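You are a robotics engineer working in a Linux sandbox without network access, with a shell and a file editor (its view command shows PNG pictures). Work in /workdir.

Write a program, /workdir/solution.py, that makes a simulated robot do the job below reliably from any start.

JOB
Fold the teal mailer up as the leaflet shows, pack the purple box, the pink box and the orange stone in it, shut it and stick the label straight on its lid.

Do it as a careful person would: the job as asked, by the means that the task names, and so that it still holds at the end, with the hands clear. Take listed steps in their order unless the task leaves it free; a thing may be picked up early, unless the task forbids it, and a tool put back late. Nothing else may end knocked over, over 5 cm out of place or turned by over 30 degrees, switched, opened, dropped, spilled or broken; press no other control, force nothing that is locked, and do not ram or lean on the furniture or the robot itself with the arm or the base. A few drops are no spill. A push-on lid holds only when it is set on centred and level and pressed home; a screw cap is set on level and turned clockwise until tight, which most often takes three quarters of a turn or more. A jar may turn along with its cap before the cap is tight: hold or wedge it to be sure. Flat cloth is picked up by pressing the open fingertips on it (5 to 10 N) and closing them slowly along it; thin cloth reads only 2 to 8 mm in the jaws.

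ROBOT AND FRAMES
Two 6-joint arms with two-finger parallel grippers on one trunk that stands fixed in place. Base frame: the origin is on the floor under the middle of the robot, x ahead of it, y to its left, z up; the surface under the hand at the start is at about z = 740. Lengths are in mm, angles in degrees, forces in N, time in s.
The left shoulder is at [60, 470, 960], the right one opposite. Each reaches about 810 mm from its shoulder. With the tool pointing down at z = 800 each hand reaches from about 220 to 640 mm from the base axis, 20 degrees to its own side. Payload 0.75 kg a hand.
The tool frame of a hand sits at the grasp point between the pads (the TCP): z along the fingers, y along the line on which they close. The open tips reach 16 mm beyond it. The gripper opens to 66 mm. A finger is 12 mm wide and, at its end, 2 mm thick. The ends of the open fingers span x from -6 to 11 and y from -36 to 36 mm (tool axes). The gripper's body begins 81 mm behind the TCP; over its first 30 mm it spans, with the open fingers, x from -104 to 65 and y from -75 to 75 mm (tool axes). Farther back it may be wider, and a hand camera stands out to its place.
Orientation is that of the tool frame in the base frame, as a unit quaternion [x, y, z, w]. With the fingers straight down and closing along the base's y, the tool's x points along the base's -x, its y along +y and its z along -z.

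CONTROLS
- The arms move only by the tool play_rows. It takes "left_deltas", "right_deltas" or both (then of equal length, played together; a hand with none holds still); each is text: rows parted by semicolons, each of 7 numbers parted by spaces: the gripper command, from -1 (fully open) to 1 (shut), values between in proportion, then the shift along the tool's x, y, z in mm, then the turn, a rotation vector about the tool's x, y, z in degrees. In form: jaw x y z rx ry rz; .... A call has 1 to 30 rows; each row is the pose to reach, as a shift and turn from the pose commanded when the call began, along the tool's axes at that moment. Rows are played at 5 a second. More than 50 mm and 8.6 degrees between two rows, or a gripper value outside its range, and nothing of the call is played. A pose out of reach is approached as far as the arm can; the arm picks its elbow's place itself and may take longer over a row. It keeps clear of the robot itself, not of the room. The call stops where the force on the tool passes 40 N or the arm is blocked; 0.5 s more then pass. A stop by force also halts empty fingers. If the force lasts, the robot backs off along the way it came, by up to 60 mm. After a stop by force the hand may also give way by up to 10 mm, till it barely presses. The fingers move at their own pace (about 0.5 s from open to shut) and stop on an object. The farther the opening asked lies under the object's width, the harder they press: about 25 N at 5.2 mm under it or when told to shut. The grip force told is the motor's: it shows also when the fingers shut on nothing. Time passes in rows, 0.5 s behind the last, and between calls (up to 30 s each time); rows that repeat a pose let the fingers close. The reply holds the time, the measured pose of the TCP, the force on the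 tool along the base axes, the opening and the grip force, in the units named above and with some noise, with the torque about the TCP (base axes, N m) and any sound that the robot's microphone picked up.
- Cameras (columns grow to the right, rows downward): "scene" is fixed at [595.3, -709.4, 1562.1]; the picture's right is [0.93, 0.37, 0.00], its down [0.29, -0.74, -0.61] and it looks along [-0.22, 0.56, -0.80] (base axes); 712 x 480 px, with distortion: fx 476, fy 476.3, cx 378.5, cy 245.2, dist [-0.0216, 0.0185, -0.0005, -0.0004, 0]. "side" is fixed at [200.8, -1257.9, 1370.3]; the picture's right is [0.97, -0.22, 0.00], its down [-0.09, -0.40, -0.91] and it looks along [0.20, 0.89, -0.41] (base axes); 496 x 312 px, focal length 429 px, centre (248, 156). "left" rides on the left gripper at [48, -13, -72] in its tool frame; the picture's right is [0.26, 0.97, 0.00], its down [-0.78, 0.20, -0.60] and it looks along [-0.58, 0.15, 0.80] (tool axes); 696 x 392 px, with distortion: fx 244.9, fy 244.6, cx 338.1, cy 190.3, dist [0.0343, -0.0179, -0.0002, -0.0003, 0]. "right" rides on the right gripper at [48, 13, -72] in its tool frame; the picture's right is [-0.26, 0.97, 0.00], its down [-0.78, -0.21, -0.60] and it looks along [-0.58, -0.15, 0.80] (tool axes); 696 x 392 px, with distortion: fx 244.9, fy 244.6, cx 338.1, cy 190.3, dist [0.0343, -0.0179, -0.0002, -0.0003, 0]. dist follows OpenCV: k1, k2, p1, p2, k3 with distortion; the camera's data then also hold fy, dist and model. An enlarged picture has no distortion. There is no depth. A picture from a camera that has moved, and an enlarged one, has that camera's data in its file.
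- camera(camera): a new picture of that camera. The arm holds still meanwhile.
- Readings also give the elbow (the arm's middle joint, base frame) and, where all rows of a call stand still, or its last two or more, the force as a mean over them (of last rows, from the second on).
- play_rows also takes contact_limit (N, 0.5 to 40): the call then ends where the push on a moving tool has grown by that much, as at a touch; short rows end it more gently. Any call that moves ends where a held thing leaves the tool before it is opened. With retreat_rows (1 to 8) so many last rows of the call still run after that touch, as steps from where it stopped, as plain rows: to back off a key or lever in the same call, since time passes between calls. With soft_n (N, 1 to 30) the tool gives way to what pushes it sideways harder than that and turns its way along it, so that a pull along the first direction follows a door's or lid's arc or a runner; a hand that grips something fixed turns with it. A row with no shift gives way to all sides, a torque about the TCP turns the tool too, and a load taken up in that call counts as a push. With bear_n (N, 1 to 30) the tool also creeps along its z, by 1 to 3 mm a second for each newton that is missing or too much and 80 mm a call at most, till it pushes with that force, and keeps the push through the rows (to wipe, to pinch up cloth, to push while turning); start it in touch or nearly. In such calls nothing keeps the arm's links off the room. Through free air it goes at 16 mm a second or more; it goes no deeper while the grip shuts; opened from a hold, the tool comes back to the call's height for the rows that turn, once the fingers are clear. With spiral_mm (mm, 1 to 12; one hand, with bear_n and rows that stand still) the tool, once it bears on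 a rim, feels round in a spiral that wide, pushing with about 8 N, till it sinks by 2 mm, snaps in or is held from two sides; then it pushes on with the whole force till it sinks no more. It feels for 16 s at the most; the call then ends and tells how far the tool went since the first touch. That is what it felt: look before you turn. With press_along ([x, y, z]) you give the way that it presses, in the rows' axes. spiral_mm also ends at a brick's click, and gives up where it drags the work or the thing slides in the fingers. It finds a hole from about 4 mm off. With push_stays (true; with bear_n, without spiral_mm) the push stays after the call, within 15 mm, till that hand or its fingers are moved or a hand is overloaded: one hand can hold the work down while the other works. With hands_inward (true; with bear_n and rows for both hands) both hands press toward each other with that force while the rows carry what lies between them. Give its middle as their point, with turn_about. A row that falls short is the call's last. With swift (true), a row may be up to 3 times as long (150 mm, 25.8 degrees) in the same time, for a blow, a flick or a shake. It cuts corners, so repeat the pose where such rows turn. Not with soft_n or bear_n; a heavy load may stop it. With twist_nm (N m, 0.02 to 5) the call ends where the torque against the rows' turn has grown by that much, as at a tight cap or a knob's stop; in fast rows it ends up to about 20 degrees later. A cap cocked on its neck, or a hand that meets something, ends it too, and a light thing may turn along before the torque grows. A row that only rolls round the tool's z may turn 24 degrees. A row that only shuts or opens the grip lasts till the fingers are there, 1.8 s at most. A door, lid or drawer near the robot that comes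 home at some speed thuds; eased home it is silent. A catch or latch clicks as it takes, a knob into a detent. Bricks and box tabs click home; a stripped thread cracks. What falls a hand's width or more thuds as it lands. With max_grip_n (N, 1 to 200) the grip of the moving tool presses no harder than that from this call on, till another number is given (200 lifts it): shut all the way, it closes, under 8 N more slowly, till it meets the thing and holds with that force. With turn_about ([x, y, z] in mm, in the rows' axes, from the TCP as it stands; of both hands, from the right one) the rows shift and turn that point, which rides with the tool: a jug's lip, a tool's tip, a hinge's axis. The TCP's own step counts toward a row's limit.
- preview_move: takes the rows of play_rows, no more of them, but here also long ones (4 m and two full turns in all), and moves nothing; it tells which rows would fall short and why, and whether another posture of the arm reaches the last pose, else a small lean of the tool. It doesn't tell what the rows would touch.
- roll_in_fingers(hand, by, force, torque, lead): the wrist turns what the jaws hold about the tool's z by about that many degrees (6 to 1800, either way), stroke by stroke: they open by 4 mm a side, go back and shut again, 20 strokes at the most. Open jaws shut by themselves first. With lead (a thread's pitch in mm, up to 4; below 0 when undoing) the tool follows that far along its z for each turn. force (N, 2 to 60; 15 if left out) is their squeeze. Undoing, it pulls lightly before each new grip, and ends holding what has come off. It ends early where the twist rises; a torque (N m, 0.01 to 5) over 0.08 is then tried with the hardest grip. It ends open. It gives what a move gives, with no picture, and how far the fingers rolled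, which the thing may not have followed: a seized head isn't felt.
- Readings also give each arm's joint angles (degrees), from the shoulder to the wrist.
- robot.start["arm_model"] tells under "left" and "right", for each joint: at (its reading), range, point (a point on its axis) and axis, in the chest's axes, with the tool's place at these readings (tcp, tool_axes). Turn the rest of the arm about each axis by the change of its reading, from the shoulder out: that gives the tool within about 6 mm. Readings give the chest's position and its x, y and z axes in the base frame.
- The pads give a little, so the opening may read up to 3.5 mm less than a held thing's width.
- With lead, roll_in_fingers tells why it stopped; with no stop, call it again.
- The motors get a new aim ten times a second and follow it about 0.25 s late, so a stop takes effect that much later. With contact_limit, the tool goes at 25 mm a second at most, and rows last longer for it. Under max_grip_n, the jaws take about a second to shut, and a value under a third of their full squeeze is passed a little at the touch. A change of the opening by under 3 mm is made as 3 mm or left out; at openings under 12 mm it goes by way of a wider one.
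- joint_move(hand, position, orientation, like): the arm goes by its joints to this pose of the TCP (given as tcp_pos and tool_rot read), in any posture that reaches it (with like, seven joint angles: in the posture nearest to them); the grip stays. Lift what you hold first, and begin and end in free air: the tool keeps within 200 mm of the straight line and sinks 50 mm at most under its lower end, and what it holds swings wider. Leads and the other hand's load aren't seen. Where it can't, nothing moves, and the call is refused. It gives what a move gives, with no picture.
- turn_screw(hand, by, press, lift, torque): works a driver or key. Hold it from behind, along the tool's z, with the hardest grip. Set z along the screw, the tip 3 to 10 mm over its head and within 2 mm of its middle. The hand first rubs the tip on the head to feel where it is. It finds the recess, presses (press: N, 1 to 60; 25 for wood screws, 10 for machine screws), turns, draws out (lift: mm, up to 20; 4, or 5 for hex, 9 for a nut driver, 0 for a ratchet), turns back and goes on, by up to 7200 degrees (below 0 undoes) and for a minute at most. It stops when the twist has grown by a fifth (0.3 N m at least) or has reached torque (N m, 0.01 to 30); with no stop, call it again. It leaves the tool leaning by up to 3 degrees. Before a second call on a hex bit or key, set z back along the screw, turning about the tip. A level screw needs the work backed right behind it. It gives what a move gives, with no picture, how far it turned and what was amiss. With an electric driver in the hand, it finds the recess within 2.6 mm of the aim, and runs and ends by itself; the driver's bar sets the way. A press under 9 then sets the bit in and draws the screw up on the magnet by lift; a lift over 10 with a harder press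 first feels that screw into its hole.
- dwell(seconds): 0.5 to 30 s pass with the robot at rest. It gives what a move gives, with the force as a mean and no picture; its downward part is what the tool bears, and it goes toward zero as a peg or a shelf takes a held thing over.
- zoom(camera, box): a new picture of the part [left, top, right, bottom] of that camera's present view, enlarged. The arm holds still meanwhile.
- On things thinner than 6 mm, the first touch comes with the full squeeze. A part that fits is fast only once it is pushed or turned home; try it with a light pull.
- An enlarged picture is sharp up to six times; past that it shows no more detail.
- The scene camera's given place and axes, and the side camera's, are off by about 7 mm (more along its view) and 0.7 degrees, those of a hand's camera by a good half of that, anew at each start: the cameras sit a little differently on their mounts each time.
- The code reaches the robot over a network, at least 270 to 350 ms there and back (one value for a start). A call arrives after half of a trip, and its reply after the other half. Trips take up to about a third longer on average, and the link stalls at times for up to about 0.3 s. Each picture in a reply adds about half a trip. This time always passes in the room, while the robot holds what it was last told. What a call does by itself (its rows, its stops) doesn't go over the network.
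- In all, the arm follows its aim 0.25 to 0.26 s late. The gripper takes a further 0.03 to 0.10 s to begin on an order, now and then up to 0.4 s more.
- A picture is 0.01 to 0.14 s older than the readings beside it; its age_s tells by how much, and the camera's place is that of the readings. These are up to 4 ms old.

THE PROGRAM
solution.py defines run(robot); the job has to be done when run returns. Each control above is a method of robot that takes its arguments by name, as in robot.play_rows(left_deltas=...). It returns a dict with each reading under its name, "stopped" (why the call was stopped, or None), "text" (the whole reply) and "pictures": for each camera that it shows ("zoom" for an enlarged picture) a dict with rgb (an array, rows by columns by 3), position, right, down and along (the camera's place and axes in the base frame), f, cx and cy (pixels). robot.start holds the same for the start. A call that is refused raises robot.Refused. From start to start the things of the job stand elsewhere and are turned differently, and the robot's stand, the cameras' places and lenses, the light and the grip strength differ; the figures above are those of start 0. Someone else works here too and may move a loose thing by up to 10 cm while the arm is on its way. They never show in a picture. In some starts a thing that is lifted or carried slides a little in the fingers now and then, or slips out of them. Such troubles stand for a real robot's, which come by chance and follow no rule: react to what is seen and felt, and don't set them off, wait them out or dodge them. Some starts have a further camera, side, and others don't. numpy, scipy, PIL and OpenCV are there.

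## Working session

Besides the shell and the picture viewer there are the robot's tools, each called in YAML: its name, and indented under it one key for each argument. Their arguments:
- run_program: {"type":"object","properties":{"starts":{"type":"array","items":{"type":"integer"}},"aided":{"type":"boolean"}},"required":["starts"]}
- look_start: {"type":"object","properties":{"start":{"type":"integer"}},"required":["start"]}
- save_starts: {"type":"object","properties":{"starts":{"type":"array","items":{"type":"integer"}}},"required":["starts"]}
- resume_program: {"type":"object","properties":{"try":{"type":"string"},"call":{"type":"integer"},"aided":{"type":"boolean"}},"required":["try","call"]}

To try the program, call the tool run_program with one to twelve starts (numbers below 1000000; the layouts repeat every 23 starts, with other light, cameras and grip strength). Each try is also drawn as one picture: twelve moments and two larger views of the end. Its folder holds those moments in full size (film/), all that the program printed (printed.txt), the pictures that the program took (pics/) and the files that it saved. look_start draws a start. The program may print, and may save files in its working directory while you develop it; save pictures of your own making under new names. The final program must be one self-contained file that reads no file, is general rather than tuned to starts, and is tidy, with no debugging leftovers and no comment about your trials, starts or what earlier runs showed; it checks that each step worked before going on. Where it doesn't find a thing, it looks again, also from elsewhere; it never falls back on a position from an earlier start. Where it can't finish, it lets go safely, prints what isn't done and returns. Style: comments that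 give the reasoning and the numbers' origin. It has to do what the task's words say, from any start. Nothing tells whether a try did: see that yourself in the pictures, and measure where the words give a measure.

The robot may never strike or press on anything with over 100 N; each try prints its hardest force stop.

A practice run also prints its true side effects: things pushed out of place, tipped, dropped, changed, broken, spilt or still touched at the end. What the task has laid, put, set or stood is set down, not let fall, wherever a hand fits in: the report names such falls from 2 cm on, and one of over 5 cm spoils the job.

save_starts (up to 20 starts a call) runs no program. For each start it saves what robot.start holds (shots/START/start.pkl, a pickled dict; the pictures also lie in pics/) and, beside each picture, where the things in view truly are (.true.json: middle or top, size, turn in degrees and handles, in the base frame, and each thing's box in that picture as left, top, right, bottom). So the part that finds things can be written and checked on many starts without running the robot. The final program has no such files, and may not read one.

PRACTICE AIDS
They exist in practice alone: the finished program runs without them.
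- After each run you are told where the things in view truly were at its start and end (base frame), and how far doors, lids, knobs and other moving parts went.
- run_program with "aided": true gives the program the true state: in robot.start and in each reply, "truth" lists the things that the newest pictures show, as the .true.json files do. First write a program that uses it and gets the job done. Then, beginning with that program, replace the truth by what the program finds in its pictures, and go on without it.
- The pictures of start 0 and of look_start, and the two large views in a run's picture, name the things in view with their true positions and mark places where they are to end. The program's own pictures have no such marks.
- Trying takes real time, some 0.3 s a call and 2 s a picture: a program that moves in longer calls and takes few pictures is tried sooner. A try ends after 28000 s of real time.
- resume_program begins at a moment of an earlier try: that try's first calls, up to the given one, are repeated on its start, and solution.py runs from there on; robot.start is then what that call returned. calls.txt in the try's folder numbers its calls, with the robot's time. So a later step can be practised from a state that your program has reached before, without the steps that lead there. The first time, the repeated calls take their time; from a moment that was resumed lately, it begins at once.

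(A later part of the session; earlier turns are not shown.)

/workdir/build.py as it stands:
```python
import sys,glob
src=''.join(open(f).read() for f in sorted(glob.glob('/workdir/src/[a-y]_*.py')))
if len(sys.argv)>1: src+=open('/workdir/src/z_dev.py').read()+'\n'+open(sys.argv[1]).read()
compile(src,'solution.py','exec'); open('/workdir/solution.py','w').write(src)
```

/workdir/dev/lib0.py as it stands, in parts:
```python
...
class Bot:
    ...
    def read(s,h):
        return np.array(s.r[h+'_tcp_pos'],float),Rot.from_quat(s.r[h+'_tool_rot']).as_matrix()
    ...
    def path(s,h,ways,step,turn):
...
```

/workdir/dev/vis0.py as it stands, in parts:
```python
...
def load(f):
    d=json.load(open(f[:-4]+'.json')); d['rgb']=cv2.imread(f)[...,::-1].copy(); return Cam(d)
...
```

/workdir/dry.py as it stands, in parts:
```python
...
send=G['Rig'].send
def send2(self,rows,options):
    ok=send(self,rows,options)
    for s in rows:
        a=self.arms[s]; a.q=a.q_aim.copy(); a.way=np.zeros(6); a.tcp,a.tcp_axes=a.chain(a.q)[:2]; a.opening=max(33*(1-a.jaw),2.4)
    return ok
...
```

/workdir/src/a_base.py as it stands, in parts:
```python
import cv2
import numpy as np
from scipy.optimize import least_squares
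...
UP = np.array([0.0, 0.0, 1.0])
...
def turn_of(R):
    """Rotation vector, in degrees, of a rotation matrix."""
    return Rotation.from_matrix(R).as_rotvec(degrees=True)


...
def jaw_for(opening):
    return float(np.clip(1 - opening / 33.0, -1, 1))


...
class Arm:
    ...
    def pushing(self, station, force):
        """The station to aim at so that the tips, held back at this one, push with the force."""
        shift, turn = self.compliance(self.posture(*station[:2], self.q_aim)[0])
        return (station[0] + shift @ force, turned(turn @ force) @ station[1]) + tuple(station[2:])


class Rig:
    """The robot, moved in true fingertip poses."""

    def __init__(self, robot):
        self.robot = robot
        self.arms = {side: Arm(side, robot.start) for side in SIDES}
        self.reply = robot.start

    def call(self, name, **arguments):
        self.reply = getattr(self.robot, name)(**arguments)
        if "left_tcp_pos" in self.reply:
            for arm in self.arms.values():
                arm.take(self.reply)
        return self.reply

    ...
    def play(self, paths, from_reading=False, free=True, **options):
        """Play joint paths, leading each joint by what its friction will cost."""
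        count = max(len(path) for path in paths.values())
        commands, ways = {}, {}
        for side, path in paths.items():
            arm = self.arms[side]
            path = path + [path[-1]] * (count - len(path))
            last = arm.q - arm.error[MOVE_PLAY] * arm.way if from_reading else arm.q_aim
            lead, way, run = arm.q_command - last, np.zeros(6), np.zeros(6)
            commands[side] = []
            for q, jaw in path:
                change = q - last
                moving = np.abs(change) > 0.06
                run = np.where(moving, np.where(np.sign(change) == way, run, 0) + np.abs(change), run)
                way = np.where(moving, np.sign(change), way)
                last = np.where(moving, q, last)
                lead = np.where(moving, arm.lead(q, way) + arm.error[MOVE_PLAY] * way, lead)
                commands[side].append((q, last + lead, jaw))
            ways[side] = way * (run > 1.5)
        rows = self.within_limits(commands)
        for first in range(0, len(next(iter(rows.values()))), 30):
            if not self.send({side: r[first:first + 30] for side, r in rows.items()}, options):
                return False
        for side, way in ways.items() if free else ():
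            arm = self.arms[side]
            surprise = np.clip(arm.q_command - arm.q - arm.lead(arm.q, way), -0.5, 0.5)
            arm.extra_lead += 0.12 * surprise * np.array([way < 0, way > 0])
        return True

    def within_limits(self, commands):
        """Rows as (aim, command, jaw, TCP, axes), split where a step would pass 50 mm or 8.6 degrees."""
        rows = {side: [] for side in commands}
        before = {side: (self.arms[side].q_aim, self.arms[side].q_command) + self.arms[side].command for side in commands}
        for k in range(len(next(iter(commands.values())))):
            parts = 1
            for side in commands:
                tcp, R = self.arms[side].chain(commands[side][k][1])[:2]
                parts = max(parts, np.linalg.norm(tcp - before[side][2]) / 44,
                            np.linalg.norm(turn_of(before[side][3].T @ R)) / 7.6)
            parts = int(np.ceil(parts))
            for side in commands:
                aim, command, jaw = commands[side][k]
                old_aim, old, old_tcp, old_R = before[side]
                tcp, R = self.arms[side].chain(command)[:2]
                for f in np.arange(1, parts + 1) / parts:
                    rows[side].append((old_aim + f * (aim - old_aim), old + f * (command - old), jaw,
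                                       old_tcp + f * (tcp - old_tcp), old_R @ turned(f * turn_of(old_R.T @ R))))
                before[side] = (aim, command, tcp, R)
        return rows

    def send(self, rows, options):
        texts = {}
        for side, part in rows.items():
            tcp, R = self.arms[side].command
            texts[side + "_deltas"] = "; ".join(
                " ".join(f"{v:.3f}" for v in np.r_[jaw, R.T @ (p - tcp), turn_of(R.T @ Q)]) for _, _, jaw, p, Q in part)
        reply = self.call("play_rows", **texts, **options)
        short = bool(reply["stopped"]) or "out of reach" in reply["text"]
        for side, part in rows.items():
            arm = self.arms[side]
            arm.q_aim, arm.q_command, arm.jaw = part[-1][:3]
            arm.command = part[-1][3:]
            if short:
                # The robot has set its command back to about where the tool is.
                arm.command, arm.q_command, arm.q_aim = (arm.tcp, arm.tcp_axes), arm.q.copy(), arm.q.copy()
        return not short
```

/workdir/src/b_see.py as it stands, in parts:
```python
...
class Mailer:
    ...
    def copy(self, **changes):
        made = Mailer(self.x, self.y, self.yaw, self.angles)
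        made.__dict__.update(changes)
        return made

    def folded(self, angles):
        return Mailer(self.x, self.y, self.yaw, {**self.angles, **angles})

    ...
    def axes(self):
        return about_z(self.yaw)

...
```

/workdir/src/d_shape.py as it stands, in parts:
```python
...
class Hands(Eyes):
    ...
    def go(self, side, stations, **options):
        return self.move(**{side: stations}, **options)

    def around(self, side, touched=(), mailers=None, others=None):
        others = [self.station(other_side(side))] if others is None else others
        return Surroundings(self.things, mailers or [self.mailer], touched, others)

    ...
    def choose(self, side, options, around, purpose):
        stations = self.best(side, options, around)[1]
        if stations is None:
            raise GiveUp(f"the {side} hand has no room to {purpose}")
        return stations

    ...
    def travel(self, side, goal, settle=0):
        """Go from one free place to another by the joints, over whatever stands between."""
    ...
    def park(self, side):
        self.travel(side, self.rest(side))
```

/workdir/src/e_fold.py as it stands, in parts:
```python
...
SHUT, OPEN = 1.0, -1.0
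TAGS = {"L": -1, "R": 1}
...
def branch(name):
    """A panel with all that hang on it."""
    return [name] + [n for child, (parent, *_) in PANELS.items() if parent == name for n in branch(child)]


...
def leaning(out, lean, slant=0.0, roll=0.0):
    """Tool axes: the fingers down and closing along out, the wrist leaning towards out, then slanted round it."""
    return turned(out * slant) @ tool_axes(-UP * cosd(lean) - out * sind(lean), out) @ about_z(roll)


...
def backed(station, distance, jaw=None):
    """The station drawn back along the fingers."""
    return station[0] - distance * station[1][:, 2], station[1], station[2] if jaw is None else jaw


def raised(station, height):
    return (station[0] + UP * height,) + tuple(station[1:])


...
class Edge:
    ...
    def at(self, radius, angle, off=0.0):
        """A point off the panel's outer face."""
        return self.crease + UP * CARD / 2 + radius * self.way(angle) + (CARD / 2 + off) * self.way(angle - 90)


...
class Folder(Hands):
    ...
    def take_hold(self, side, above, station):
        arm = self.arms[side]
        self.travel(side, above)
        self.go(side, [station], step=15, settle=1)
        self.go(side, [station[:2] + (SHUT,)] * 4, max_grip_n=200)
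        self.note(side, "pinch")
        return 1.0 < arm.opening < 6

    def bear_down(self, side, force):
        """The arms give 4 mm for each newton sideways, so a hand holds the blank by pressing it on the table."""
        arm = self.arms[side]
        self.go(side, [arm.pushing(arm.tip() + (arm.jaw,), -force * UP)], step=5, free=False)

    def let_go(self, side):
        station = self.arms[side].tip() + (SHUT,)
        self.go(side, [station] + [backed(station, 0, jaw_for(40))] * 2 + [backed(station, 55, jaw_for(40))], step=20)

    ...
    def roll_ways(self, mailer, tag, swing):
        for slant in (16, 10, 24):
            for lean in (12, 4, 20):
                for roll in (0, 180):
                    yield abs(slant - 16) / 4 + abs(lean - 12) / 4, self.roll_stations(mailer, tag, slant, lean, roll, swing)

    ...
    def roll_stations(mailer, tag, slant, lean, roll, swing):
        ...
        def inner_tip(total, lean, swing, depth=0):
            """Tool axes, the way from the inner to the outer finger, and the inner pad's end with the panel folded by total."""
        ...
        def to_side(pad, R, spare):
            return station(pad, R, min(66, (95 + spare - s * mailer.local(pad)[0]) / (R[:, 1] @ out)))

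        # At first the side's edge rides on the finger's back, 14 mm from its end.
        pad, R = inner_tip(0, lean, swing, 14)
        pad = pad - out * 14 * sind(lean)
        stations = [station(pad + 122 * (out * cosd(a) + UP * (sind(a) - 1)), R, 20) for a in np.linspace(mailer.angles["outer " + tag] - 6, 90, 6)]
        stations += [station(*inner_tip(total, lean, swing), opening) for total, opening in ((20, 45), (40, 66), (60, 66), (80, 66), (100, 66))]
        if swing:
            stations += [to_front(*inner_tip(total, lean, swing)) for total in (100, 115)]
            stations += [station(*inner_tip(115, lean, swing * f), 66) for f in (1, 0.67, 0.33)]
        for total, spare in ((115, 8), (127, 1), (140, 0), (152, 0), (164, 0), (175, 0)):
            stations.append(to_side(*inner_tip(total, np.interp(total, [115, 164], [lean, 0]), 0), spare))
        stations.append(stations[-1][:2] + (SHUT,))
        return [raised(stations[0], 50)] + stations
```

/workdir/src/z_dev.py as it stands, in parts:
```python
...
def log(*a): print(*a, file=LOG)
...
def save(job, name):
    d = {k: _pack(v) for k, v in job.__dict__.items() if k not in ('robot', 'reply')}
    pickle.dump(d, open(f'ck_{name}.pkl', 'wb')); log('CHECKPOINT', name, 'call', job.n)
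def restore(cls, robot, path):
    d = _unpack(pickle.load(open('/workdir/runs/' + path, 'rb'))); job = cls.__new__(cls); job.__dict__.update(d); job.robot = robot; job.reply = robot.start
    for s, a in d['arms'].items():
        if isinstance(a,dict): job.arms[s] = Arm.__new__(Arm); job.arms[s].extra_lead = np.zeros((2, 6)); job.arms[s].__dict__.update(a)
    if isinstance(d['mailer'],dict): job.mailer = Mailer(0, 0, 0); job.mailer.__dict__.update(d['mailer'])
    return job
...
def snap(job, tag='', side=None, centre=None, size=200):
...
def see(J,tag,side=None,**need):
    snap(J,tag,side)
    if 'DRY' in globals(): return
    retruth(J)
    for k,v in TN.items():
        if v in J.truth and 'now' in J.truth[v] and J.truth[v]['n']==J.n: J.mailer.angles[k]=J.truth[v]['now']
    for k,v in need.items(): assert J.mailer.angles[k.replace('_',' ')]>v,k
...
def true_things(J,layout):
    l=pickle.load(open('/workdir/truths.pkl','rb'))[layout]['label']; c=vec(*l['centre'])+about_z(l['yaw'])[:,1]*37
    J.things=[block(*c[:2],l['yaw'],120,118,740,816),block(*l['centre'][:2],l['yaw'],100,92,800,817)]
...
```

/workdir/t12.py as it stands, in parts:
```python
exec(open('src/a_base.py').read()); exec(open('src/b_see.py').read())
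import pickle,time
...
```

View /workdir/m.png

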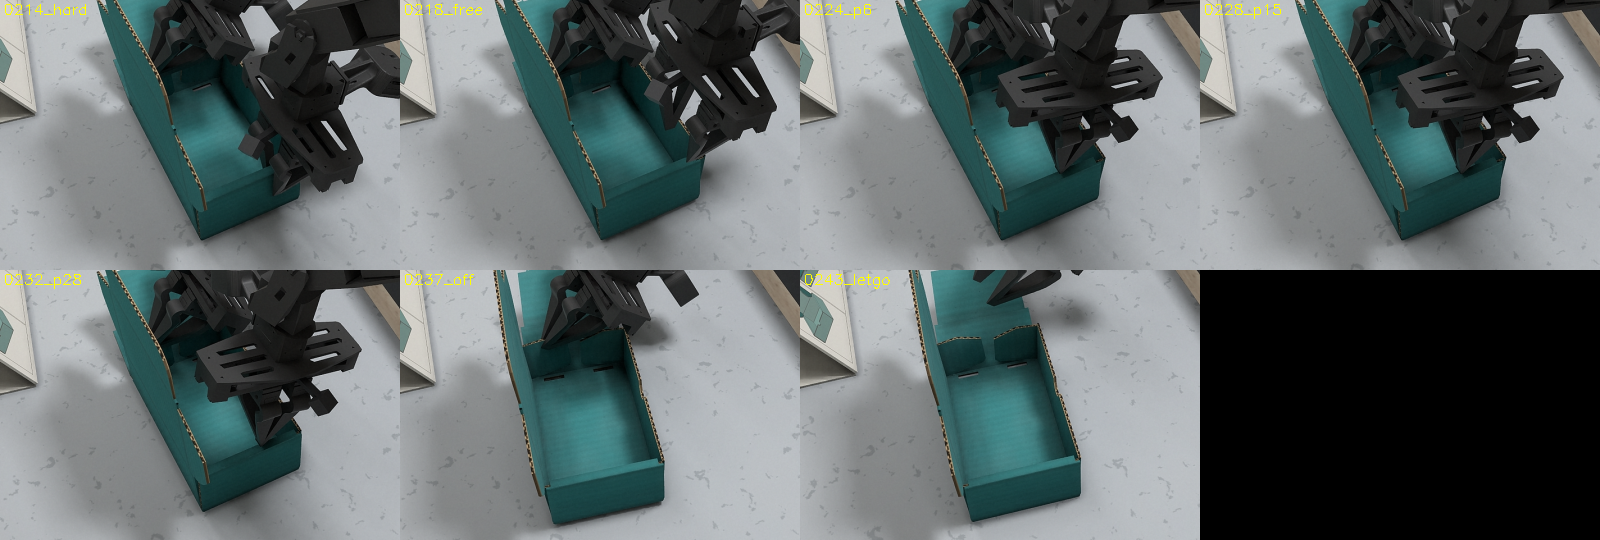

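```bash
cd /workdir; python3 - <<'E'
s=open('src/a_base.py').read()
s=s.replace("import cv2\n","import re\n\nimport cv2\n",1)
s=s.replace('''        rows = self.within_limits(commands)
        for first in range(0, len(next(iter(rows.values()))), 30):
            if not self.send({side: r[first:first + 30] for side, r in rows.items()}, options):
                return False
''','''        if not self.send(commands, options):
            return False
''')
a=s.index("    def send(self")
s=s[:a]+'''    def send(self, commands, options):
        """Play rows of (aim, command, jaw), 30 at a call. Returns False where the robot stopped short."""
        while any(commands.values()):
            rows = self.within_limits(commands)
            resting = {side: (arm.q_aim, arm.q_command, arm.jaw) for side, arm in self.arms.items() if side not in rows}
            texts = {}
            for side, part in rows.items():
                arm = self.arms[side]
                tcp, R = arm.command
                texts[side + "_deltas"] = "; ".join(
                    " ".join(f"{v:.3f}" for v in np.r_[jaw, R.T @ (p - tcp), turn_of(R.T @ Q)]) for _, _, jaw, p, Q in part[:30])
                arm.q_aim, arm.q_command, arm.jaw, *arm.command = part[:30][-1]
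            reply = self.call("play_rows", **texts, **options)
            short = [arm for side, arm in self.arms.items() if reply["stopped"] or f"{side} hand out of reach" in reply["text"]]
            for arm in short:
                # The robot has set its command back to about where the tool is.
                arm.command, arm.q_command, arm.q_aim = (arm.tcp, arm.tcp_axes), arm.q.copy(), arm.q.copy()
            # Card that slides between half-open jaws counts as a lost load. That is no reason to stop.
            slipped = re.search(r"stopped in row (\\d+)[^:]*: the held thing left", reply["text"])
            if short and (self.carrying or not slipped):
                return False
            if slipped:
                commands = {side: [row[:3] for row in part[min(int(slipped[1]), len(part) - 1):]] for side, part in rows.items()}
                commands.update({side: [row] * len(next(iter(commands.values()))) for side, row in resting.items()})
            else:
                commands = {side: [row[:3] for row in part[30:]] for side, part in rows.items()}
        return True
'''
s=s.replace("(self.arms[side].q_aim, self.arms[side].q_command) + self.arms[side].command","(self.arms[side].q_aim, self.arms[side].q_command, *self.arms[side].command)")
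s=s.replace('''    """The robot, moved in true fingertip poses."""
''','''    """The robot, moved in true fingertip poses."""

    carrying = False
''')
open('src/a_base.py','w').write(s)
s=open('dry.py').read()
s=s.replace("def send2(self,rows,options):","def send2(self,rows,options):")
open('dry.py','w').write(s)

s=open('src/e_fold.py').read()
s=s.replace('''        for total, spare in ((115, 8), (127, 1), (140, 0), (152, 0), (164, 0), (175, 0)):
            stations.append(to_side(*inner_tip(total, np.interp(total, [115, 164], [lean, 0]), 0), spare))
        stations.append(stations[-1][:2] + (SHUT,))
        return [raised(stations[0], 50)] + stations
''','''        for total, spare in ((115, 8), (127, 1), (140, 0), (152, 0), (162, 0)):
            stations.append(to_side(*inner_tip(total, np.interp(total, [115, 162], [lean, 4]), 0), spare))
        # Rocking the shut jaws lifts the tabs over the floor, then draws them into their slots.
        stations += [(mailer.at(s * 90, along, 18), leaning(out, lean, s * slant, roll), SHUT) for lean in (4, 8, -4)]
        return [raised(stations[0], 50)] + stations

    def roll(self, side, tag, swing):
        arm = self.arms[side]
        touched = branch("outer " + tag) + ["front ear " + tag, "back ear " + tag, "front"]
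        above, *path = self.choose(side, self.roll_ways(self.mailer, tag, swing), self.around(side, touched), "roll a side wall")
        self.travel(side, above)
        self.go(side, path[:1], step=15)
        self.go(side, path[1:-3], step=7, free=False)
        self.note(side, "rolled", True)
        for station in path[-3:]:
            self.go(side, [arm.pushing(station, -8 * UP)] * 4, turn=3, free=False, max_grip_n=200)
            self.note(side, "squeeze", True)
        closed = 6 < arm.opening < 11
        self.let_go(side)
        self.mailer = self.mailer.folded({"front": 88, **{f"{name} {tag}": 90 for name in ("front ear", "back ear", "outer", "top", "inner")}})
        return closed

    def seat_ways(self, mailer, tag):
        s = TAGS[tag]
        for turn in (90, 60, 120):
            for slant in (8, 16):
                for roll in (0, 180):
                    station = (mailer.at(s * 87.5, -20, 62), leaning(s * mailer.axes[:, 0], 0, s * slant, s * turn + roll), SHUT)
                    yield abs(turn - 90) / 10 + slant / 8, [raised(station, 40), station]

    def seat(self, side, tag):
        """Press the tabs home through the top of the wall."""
        above, station = self.choose(side, self.seat_ways(self.mailer, tag), self.around(side, branch("outer " + tag) + ["front ear " + tag, "back ear " + tag]), "press the tabs home")
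        self.travel(side, above)
        self.go(side, [raised(station, 8)], settle=1)
        for force in (10, 20, 30):
            self.go(side, [station, self.arms[side].pushing(station, -force * UP)][force>10:], step=5, free=False)
            self.note(side, "seat", True)
        self.go(side, [station, above], step=10, free=False)

    def wall_ways(self, mailer, tag):
        """Ways to take a finished side wall from above."""
        s = TAGS[tag]
        for along in (-10, -25):
            for slant in (16, 8, 24):
                for roll in (0, 180):
                    station = (mailer.at(s * 90, along, 36), leaning(s * mailer.axes[:, 0], 0, s * slant, roll), jaw_for(40))
                    yield abs(slant - 16) / 4 + abs(along) / 10, [backed(station, 55), station]

    def hold_wall(self, side, tag):
        touched = branch("outer " + tag) + ["front ear " + tag, "back ear " + tag]
        self.take_hold(side, *self.choose(side, self.wall_ways(self.mailer, tag), self.around(side, touched), "hold a side wall"))
        self.bear_down(side, 10)
''')
open('src/e_fold.py','w').write(s)
E
cat > x.py <<'E'
def run(robot):
    J=restore(Folder,robot,'053_start22/ck_back.pkl'); true_things(J,22); J.loud=1
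    def note(side,t,pic=False):
        _note(J,side,t)
        if pic: snap(J,t)
    _note=Folder.note; J.note=note
    log(J.roll('left','L',60)); see(J,'free'); J.seat('left','L'); see(J,'seated')
    J.hold_wall('left','L'); J.let_go('right'); see(J,'swap'); del J.note; save(J,'one'); J.note=note
    log(J.roll('right','R',0)); see(J,'free'); J.seat('right','R'); see(J,'seated')
    J.park('right'); J.let_go('left'); J.park('left'); see(J,'end'); del J.note; save(J,'tray')
E
python3 build.py x.py && python3 dry.py 22 -v | grep plan
```

```text
   plan roll a side wall l room 40 at [-214.  -33.   46.] z [0.21, 0.17, -0.96] x [-0.8, 0.5, -0.1] gap 19 n 25
   plan press the tabs home l room 27 at [-87. -20.  62.] z [-0.0, 0.28, -0.96] x [1.0, -0.0, -0.0] gap 27 n 2
   plan hold a side wall l room 86 at [-90. -10.  36.] z [-0.0, 0.28, -0.96] x [-0.0, 1.0, 0.3] gap 18 n 2
   plan roll a side wall r room 57 at [220.   0.  43.] z [-0.07, 0.27, -0.96] x [0.0, 1.0, 0.3] gap 17 n 20
   plan press the tabs home r room 82 at [ 87. -20.  62.] z [-0.0, 0.28, -0.96] x [-1.0, -0.0, -0.0] gap 27 n 2
```

```bash
cd /workdir && ls && wc -l src/*.py && cat x.py && cat build.py
```

```text
L
build.py
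dev
dry.py
lay.py
m.png
mont.py
off.py
pics
runs
shots
solution.py
src
start0
t.py
t1.py
t10.py
t11.py
t12.py
t13.py
t14.py
t15.py
t2.py
t3.py
t4.py
t5.py
t6.py
t7.py
t8.py
t9.py
truths.pkl
x.py
x2.py
  364 src/a_base.py
  275 src/b_see.py
  150 src/c_cal.py
  184 src/d_shape.py
  421 src/e_fold.py
  142 src/z_dev.py
 1536 total
def run(robot):
    J=restore(Folder,robot,'053_start22/ck_back.pkl'); true_things(J,22); J.loud=1
    def note(side,t,pic=False):
        _note(J,side,t)
        if pic: snap(J,t)
    _note=Folder.note; J.note=note
    log(J.roll('left','L',60)); see(J,'free'); J.seat('left','L'); see(J,'seated')
    J.hold_wall('left','L'); J.let_go('right'); see(J,'swap'); del J.note; save(J,'one'); J.note=note
    log(J.roll('right','R',0)); see(J,'free'); J.seat('right','R'); see(J,'seated')
    J.park('right'); J.let_go('left'); J.park('left'); see(J,'end'); del J.note; save(J,'tray')
import sys,glob
src=''.join(open(f).read() for f in sorted(glob.glob('/workdir/src/[a-y]_*.py')))
if len(sys.argv)>1: src+=open('/workdir/src/z_dev.py').read()+'\n'+open(sys.argv[1]).read()
compile(src,'solution.py','exec'); open('/workdir/solution.py','w').write(src)
```

```bash
cd /workdir && cat src/a_base.py
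```

```text
import re

import cv2
import numpy as np
from scipy.optimize import least_squares
from scipy.spatial import ConvexHull
from scipy.spatial.transform import Rotation

TABLE = 740.0
SIDES = ("left", "right")
UP = np.array([0.0, 0.0, 1.0])


class GiveUp(Exception):
    """A step could not be done, even after trying again."""


# ---------------------------------------------------------------- geometry

def vec(*v):
    return np.array(v, float)


def unit(v):
    v = np.asarray(v, float)
    return v / (np.linalg.norm(v) + 1e-12)


def cross(a, b):
    return np.array([a[1] * b[2] - a[2] * b[1], a[2] * b[0] - a[0] * b[2], a[0] * b[1] - a[1] * b[0]])


def sind(a):
    return np.sin(np.radians(a))


def cosd(a):
    return np.cos(np.radians(a))


def wrap(a, period=360.0):
    return (a + period / 2) % period - period / 2


def turned(v):
    """Rotation matrix of a rotation vector in degrees."""
    return cv2.Rodrigues(np.radians(np.asarray(v, float)))[0]


def turn_of(R):
    """Rotation vector, in degrees, of a rotation matrix."""
    return Rotation.from_matrix(R).as_rotvec(degrees=True)


def about_z(a):
    return turned([0, 0, a])


def nearest_rotation(M):
    u, _, v = np.linalg.svd(M)
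    return u @ v


def tool_axes(z, y):
    """Tool orientation with the fingers along z that close as nearly along y as they can."""
    z = unit(z)
    y = unit(np.asarray(y, float) - z * np.dot(y, z))
    return np.column_stack([cross(y, z), y, z])


def jaw_for(opening):
    return float(np.clip(1 - opening / 33.0, -1, 1))


# ---------------------------------------------------------------- arms

TIP = vec(2.3, 0, 16)            # the middle of the fingertips' ends in the tool frame
JOINTS = [0, 1, 3, 4, 5, 6]      # of the seven angles that are read, the third is a dummy

# What lies between the motors' readings and the true hand, and how large it may be (one sigma):
# joint zeros, play taken up by the load, play taken up by the last motion, the arm's foot
# (shift, turn), and the camera's seat on the hand (shift, turn).
ZERO, LOAD_PLAY, MOVE_PLAY, FOOT, SEAT = slice(0, 6), slice(6, 12), slice(12, 18), slice(18, 24), slice(24, 30)
ERROR_SIGMA = vec(1.5, 1.5, 1.5, 2.5, 3, 3, 0.01, 0.01, 0.01, 0.4, 0.4, 0.4, 0.3, 0.1, 0.1, 0.2, 0.2, 0.2,
                  10, 10, 10, 0.3, 0.3, 0.5, 4, 4, 4, 0.4, 0.4, 0.4)


# How hard each joint pushes per radian that it is held off its command (N m), from the force readings.
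STIFFNESS = vec(60, 270, 260, 20, 70, 20)
# A joint comes to rest this many degrees off its command: SAG for each N m of the arm's weight on it, and
# FRICTION, with 0.06 more for each N m, against its last motion. Fitted to readings after free moves.
SAG = vec(0, 0.134, 0.135, 0.7, 0.4, 0)
FRICTION = vec(0.11, 0.3, 0.25, 0.13, 0.22, 0.17)


class Arm:
    """One arm's kinematics, its calibration, and what was last commanded and read."""

    def __init__(self, side, start):
        self.side = side
        self.sign = 1 if side == "left" else -1
        model = start["arm_model"][side]
        chest = np.array(start["chest position"], float)
        self.home = np.array(model["at"], float)[JOINTS]
        self.points = np.array(model["point"], float)[JOINTS] + chest
        self.axes = np.array([unit(a) for a in np.array(model["axis"], float)[JOINTS]])
        self.limits = np.array(model["range"], float)[JOINTS] + [3, -3]
        self.home_tcp = np.array(model["tcp"], float) + chest
        self.home_axes = nearest_rotation(np.array(model["tool_axes"], float).T)
        self.error = np.zeros(30)
        self.way = np.zeros(6)                   # the direction in which each joint last moved
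        self.extra_lead = np.zeros((2, 6))       # learnt on top of sag and friction, moving down and moving up
        self.q = self.home.copy()
        self.take(start)
        self.command = (self.tcp, self.tcp_axes)
        self.q_command = self.q.copy()
        self.q_aim = self.q.copy()
        self.jaw = jaw_for(self.opening)
        self.lens = vec(48.2, -12.8 * self.sign, -72.3)      # the hand camera in the tool frame
        self.lens_axes = nearest_rotation(np.array([[0.2564, -0.7758, -0.5765], [0.9665, 0.2058, 0.153], [0, -0.5965, 0.8026]]))
        if side == "right":
            self.lens_axes = np.diag([1, -1, 1]) @ self.lens_axes @ np.diag([-1, 1, 1])

    def chain(self, q):
        """TCP, tool axes, and each joint's point and axis."""
        R, t = np.eye(3), np.zeros(3)
        points, axes = np.empty((6, 3)), np.empty((6, 3))
        for i in range(6):
            points[i], axes[i] = R @ self.points[i] + t, R @ self.axes[i]
            R = R @ turned(self.axes[i] * (q[i] - self.home[i]))
            t = points[i] - R @ self.points[i]
        return R @ self.home_tcp + t, R @ self.home_axes, points, axes

    def load_signs(self, q):
        """Which way the hand's weight pushes each joint (a soft sign of its torque)."""
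        tcp, R, points, axes = self.chain(q)
        centre = tcp - 110 * R[:, 2] - 10 * R[:, 0]
        return np.tanh((np.cross(centre - points, -UP) * axes).sum(1) / 12)

    def lead(self, q, way):
        """How far the command has to lie beyond the joint angles q, for joints that move this way."""
        tcp, R, points, axes = self.chain(q)
        # Upper arm, forearm and hand: the last joint that carries each, its weight in N, and its middle.
        parts = ((1, 8, (points[1] + points[2]) / 2), (2, 8, (points[2] + points[4]) / 2), (5, 10, tcp - R @ vec(10, 0, 110)))
        torque = sum((np.cross(middle - points, -UP) * axes).sum(1) * weight / 1000 * (np.arange(6) <= last) for last, weight, middle in parts)
        return way * (FRICTION + 0.06 * np.abs(torque)) - SAG * torque + np.where(way > 0, self.extra_lead[1], self.extra_lead[0])

    def true_pose(self, q, error=None, way=None, load=None):
        e = self.error if error is None else error
        way = self.way if way is None else way
        load = self.load_signs(q) if load is None else load
        tcp, R = self.chain(q + e[ZERO] + e[LOAD_PLAY] * load - e[MOVE_PLAY] * way)[:2]
        foot = turned(e[FOOT][3:])
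        return self.points[0] + foot @ (tcp - self.points[0]) + e[FOOT][:3], foot @ R

    def solve(self, tcp, R, q):
        """Joint angles near q at which the readings would give this pose, and the miss in mm."""
        q = np.array(q, float)
        for _ in range(40):
            t, Q, points, axes = self.chain(q)
            miss = np.r_[tcp - t, 200 * cv2.Rodrigues(R @ Q.T)[0].ravel()]
            if np.abs(miss).max() < 0.05:
                break
            J = np.vstack([np.cross(axes, t - points).T, 200 * axes.T])
            step = np.degrees(np.linalg.solve(J.T @ J + 20 * np.eye(6), J.T @ miss))
            before, q = q, np.clip(q + step * min(1, 20 / np.abs(step).max()), *self.limits.T)
            if np.abs(q - before).max() < 0.002:
                break
        return q, float(np.linalg.norm(miss))

    def solve_true(self, tcp, R, q):
        """Readings near q at which the hand truly has this pose."""
        e = self.error
        foot = turned(e[FOOT][3:])
        tcp = self.points[0] + foot.T @ (tcp - e[FOOT][:3] - self.points[0])
        q, miss = self.solve(tcp, foot.T @ R, q + e[ZERO])
        return q - e[ZERO] - e[LOAD_PLAY] * self.load_signs(q), miss

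    def take(self, reply):
        side = self.side
        self.tcp = np.array(reply[side + "_tcp_pos"], float)
        self.tcp_axes = Rotation.from_quat(reply[side + "_tool_rot"]).as_matrix()
        self.force = np.array(reply[side + "_ft_force"], float)
        self.opening = float(reply[side + "_opening"])
        # The pose is read more finely than the joint angles are.
        q = self.solve(self.tcp, self.tcp_axes, np.array(reply[side + "_joint angles"], float)[JOINTS])[0]
        self.way = np.clip(self.way + (q - self.q) / 0.3 * (np.abs(q - self.q) > 0.06), -1, 1)
        self.q = q

    def camera_pose(self, q, error=None, way=None, load=None):
        seat = (self.error if error is None else error)[SEAT]
        tcp, R = self.true_pose(q, error, way, load)
        return tcp + R @ (self.lens + seat[:3]), R @ turned(seat[3:]) @ self.lens_axes

    def tip(self):
        """Where the point between the fingertips truly is, and the tool's axes."""
        tcp, R = self.true_pose(self.q)
        return tcp + R @ TIP, R

    def aim(self):
        """Where the fingertips were last sent."""
        tcp, R = self.true_pose(self.q_aim, way=np.zeros(6))
        return tcp + R @ TIP, R

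    def posture(self, tip, R, q=None):
        return self.solve_true(tip - R @ TIP, R, self.q if q is None else q)

    def postures(self, stations):
        """Joint angles for many stations at once, in closed form, and the room (mm) left to the arm's limits.

        The shoulder, elbow and wrist bend in one upright plane, and the wrist's three axes meet in a point."""
        tcp, R0, (_, shoulder, elbow, _, wrist, _), _ = self.chain(vec(0, 0, 90, 0, 0, 0))
        a, b = np.linalg.norm(elbow - shoulder), np.linalg.norm(wrist - elbow)
        crook = np.arctan2(*(elbow - shoulder)[::2])
        R = np.array([s[1] for s in stations])
        x, y, h = (np.array([s[0] for s in stations]) - R @ (TIP + R0.T @ (tcp - wrist)) - self.error[FOOT][:3] - shoulder).T
        span = np.sqrt(x * x + y * y + h * h)
        bend = np.arccos(np.clip((span ** 2 - a * a - b * b) / (2 * a * b), -1, 1))
        heading, upper = np.arctan2(y, x), np.arctan2(np.hypot(x, y), h) - np.arctan2(b * np.sin(bend), a + b * np.cos(bend))
        forearm = Rotation.from_euler("ZY", np.c_[heading, upper + bend - np.pi / 2])
        hand = (forearm.inv() * Rotation.from_matrix(R @ R0.T)).as_euler("XYX")
        mirror = vec(-self.sign, 1, 1, -self.sign, 1, -self.sign)
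        q = np.degrees(np.c_[heading, upper - crook, bend + crook, hand]) * mirror - self.error[ZERO]
        # A degree at a joint counts as 3 mm. The wrist must stay bent, or its two rolling joints would spin.
        room = 3 * np.minimum(np.minimum(q - self.limits[:, 0], self.limits[:, 1] - q)[:, [0, 1, 3, 4, 5]].min(1), q[:, 4] - 10)
        return q, np.minimum(room, np.minimum(a + b - 4 - span, span - 170))

    def compliance(self, q):
        """How far the tip moves (mm) and the tool turns (degrees) for each newton on the tip."""
        tcp, R, points, axes = self.chain(q)
        lever = np.cross(axes, tcp + R @ TIP - points)
        bend = lever / 1000 / STIFFNESS[:, None]
        return lever.T @ bend, np.degrees(axes.T @ bend)

    def pushing(self, station, force):
        """The station to aim at so that the tips, held back at this one, push with the force."""
        shift, turn = self.compliance(self.posture(*station[:2], self.q_aim)[0])
        return (station[0] + shift @ force, turned(turn @ force) @ station[1]) + tuple(station[2:])


class Rig:
    """The robot, moved in true fingertip poses."""

    carrying = False

    def __init__(self, robot):
        self.robot = robot
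        self.arms = {side: Arm(side, robot.start) for side in SIDES}
        self.reply = robot.start

    def call(self, name, **arguments):
        self.reply = getattr(self.robot, name)(**arguments)
        if "left_tcp_pos" in self.reply:
            for arm in self.arms.values():
                arm.take(self.reply)
        return self.reply

    def joint_path(self, arm, stations, step, turn):
        """Joint angles and jaw, row by row, through stations (tip, axes[, jaw]) on straight lines."""
        (tip, R), q, jaw, rows = arm.aim(), arm.q_aim, arm.jaw, []
        for station in stations:
            goal, Q = np.asarray(station[0], float), station[1]
            jaw = station[2] if len(station) > 2 else jaw
            swing = turn_of(R.T @ Q)
            n = max(1, int(np.ceil(max(np.linalg.norm(goal - tip) / step, np.linalg.norm(swing) / turn) - 0.01)))
            for f in np.arange(1, n + 1) / n:
                q, miss = arm.posture(tip + (goal - tip) * f, R @ turned(swing * f), q)
                if miss > 6:
                    raise GiveUp(f"the {arm.side} hand cannot reach {np.round(goal)}")
                rows.append((q, jaw))
            tip, R = goal, Q
        return rows

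    def move(self, left=None, right=None, step=30.0, turn=6.0, settle=0, **options):
        """Lead the fingertips through stations. Returns False where the robot stopped short."""
        paths = {side: self.joint_path(self.arms[side], stations, step, turn)
                 for side, stations in zip(SIDES, (left, right)) if stations}
        done = self.play(paths, **options)
        for _ in range(settle if done else 0):
            off = {side: [path[-1]] for side, path in paths.items() if self.lag(side) > 1.2}
            if not off:
                break
            done = self.play(off, from_reading=True)
        return done

    def lag(self, side):
        arm = self.arms[side]
        return float(np.linalg.norm(arm.tip()[0] - arm.aim()[0]))

    def play(self, paths, from_reading=False, free=True, **options):
        """Play joint paths, leading each joint by what its friction will cost."""
        count = max(len(path) for path in paths.values())
        commands, ways = {}, {}
        for side, path in paths.items():
            arm = self.arms[side]
            path = path + [path[-1]] * (count - len(path))
            last = arm.q - arm.error[MOVE_PLAY] * arm.way if from_reading else arm.q_aim
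            lead, way, run = arm.q_command - last, np.zeros(6), np.zeros(6)
            commands[side] = []
            for q, jaw in path:
                change = q - last
                moving = np.abs(change) > 0.06
                run = np.where(moving, np.where(np.sign(change) == way, run, 0) + np.abs(change), run)
                way = np.where(moving, np.sign(change), way)
                last = np.where(moving, q, last)
                lead = np.where(moving, arm.lead(q, way) + arm.error[MOVE_PLAY] * way, lead)
                commands[side].append((q, last + lead, jaw))
            ways[side] = way * (run > 1.5)
        if not self.send(commands, options):
            return False
        for side, way in ways.items() if free else ():
            arm = self.arms[side]
            surprise = np.clip(arm.q_command - arm.q - arm.lead(arm.q, way), -0.5, 0.5)
            arm.extra_lead += 0.12 * surprise * np.array([way < 0, way > 0])
        return True

    def within_limits(self, commands):
        """Rows as (aim, command, jaw, TCP, axes), split where a step would pass 50 mm or 8.6 degrees."""
        rows = {side: [] for side in commands}
        before = {side: (self.arms[side].q_aim, self.arms[side].q_command, *self.arms[side].command) for side in commands}
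        for k in range(len(next(iter(commands.values())))):
            parts = 1
            for side in commands:
                tcp, R = self.arms[side].chain(commands[side][k][1])[:2]
                parts = max(parts, np.linalg.norm(tcp - before[side][2]) / 44,
                            np.linalg.norm(turn_of(before[side][3].T @ R)) / 7.6)
            parts = int(np.ceil(parts))
            for side in commands:
                aim, command, jaw = commands[side][k]
                old_aim, old, old_tcp, old_R = before[side]
                tcp, R = self.arms[side].chain(command)[:2]
                for f in np.arange(1, parts + 1) / parts:
                    rows[side].append((old_aim + f * (aim - old_aim), old + f * (command - old), jaw,
                                       old_tcp + f * (tcp - old_tcp), old_R @ turned(f * turn_of(old_R.T @ R))))
                before[side] = (aim, command, tcp, R)
        return rows

    def send(self, commands, options):
        """Play rows of (aim, command, jaw), 30 at a call. Returns False where the robot stopped short."""
        while any(commands.values()):
            rows = self.within_limits(commands)
            resting = {side: (arm.q_aim, arm.q_command, arm.jaw) for side, arm in self.arms.items() if side not in rows}
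            texts = {}
            for side, part in rows.items():
                arm = self.arms[side]
                tcp, R = arm.command
                texts[side + "_deltas"] = "; ".join(
                    " ".join(f"{v:.3f}" for v in np.r_[jaw, R.T @ (p - tcp), turn_of(R.T @ Q)]) for _, _, jaw, p, Q in part[:30])
                arm.q_aim, arm.q_command, arm.jaw, *arm.command = part[:30][-1]
            reply = self.call("play_rows", **texts, **options)
            short = [arm for side, arm in self.arms.items() if reply["stopped"] or f"{side} hand out of reach" in reply["text"]]
            for arm in short:
                # The robot has set its command back to about where the tool is.
                arm.command, arm.q_command, arm.q_aim = (arm.tcp, arm.tcp_axes), arm.q.copy(), arm.q.copy()
            # Card that slides between half-open jaws counts as a lost load. That is no reason to stop.
            slipped = re.search(r"stopped in row (\d+)[^:]*: the held thing left", reply["text"])
            if short and (self.carrying or not slipped):
                return False
            if slipped:
                commands = {side: [row[:3] for row in part[min(int(slipped[1]), len(part) - 1):]] for side, part in rows.items()}
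                commands.update({side: [row] * len(next(iter(commands.values()))) for side, row in resting.items()})
            else:
                commands = {side: [row[:3] for row in part[30:]] for side, part in rows.items()}
        return True
```

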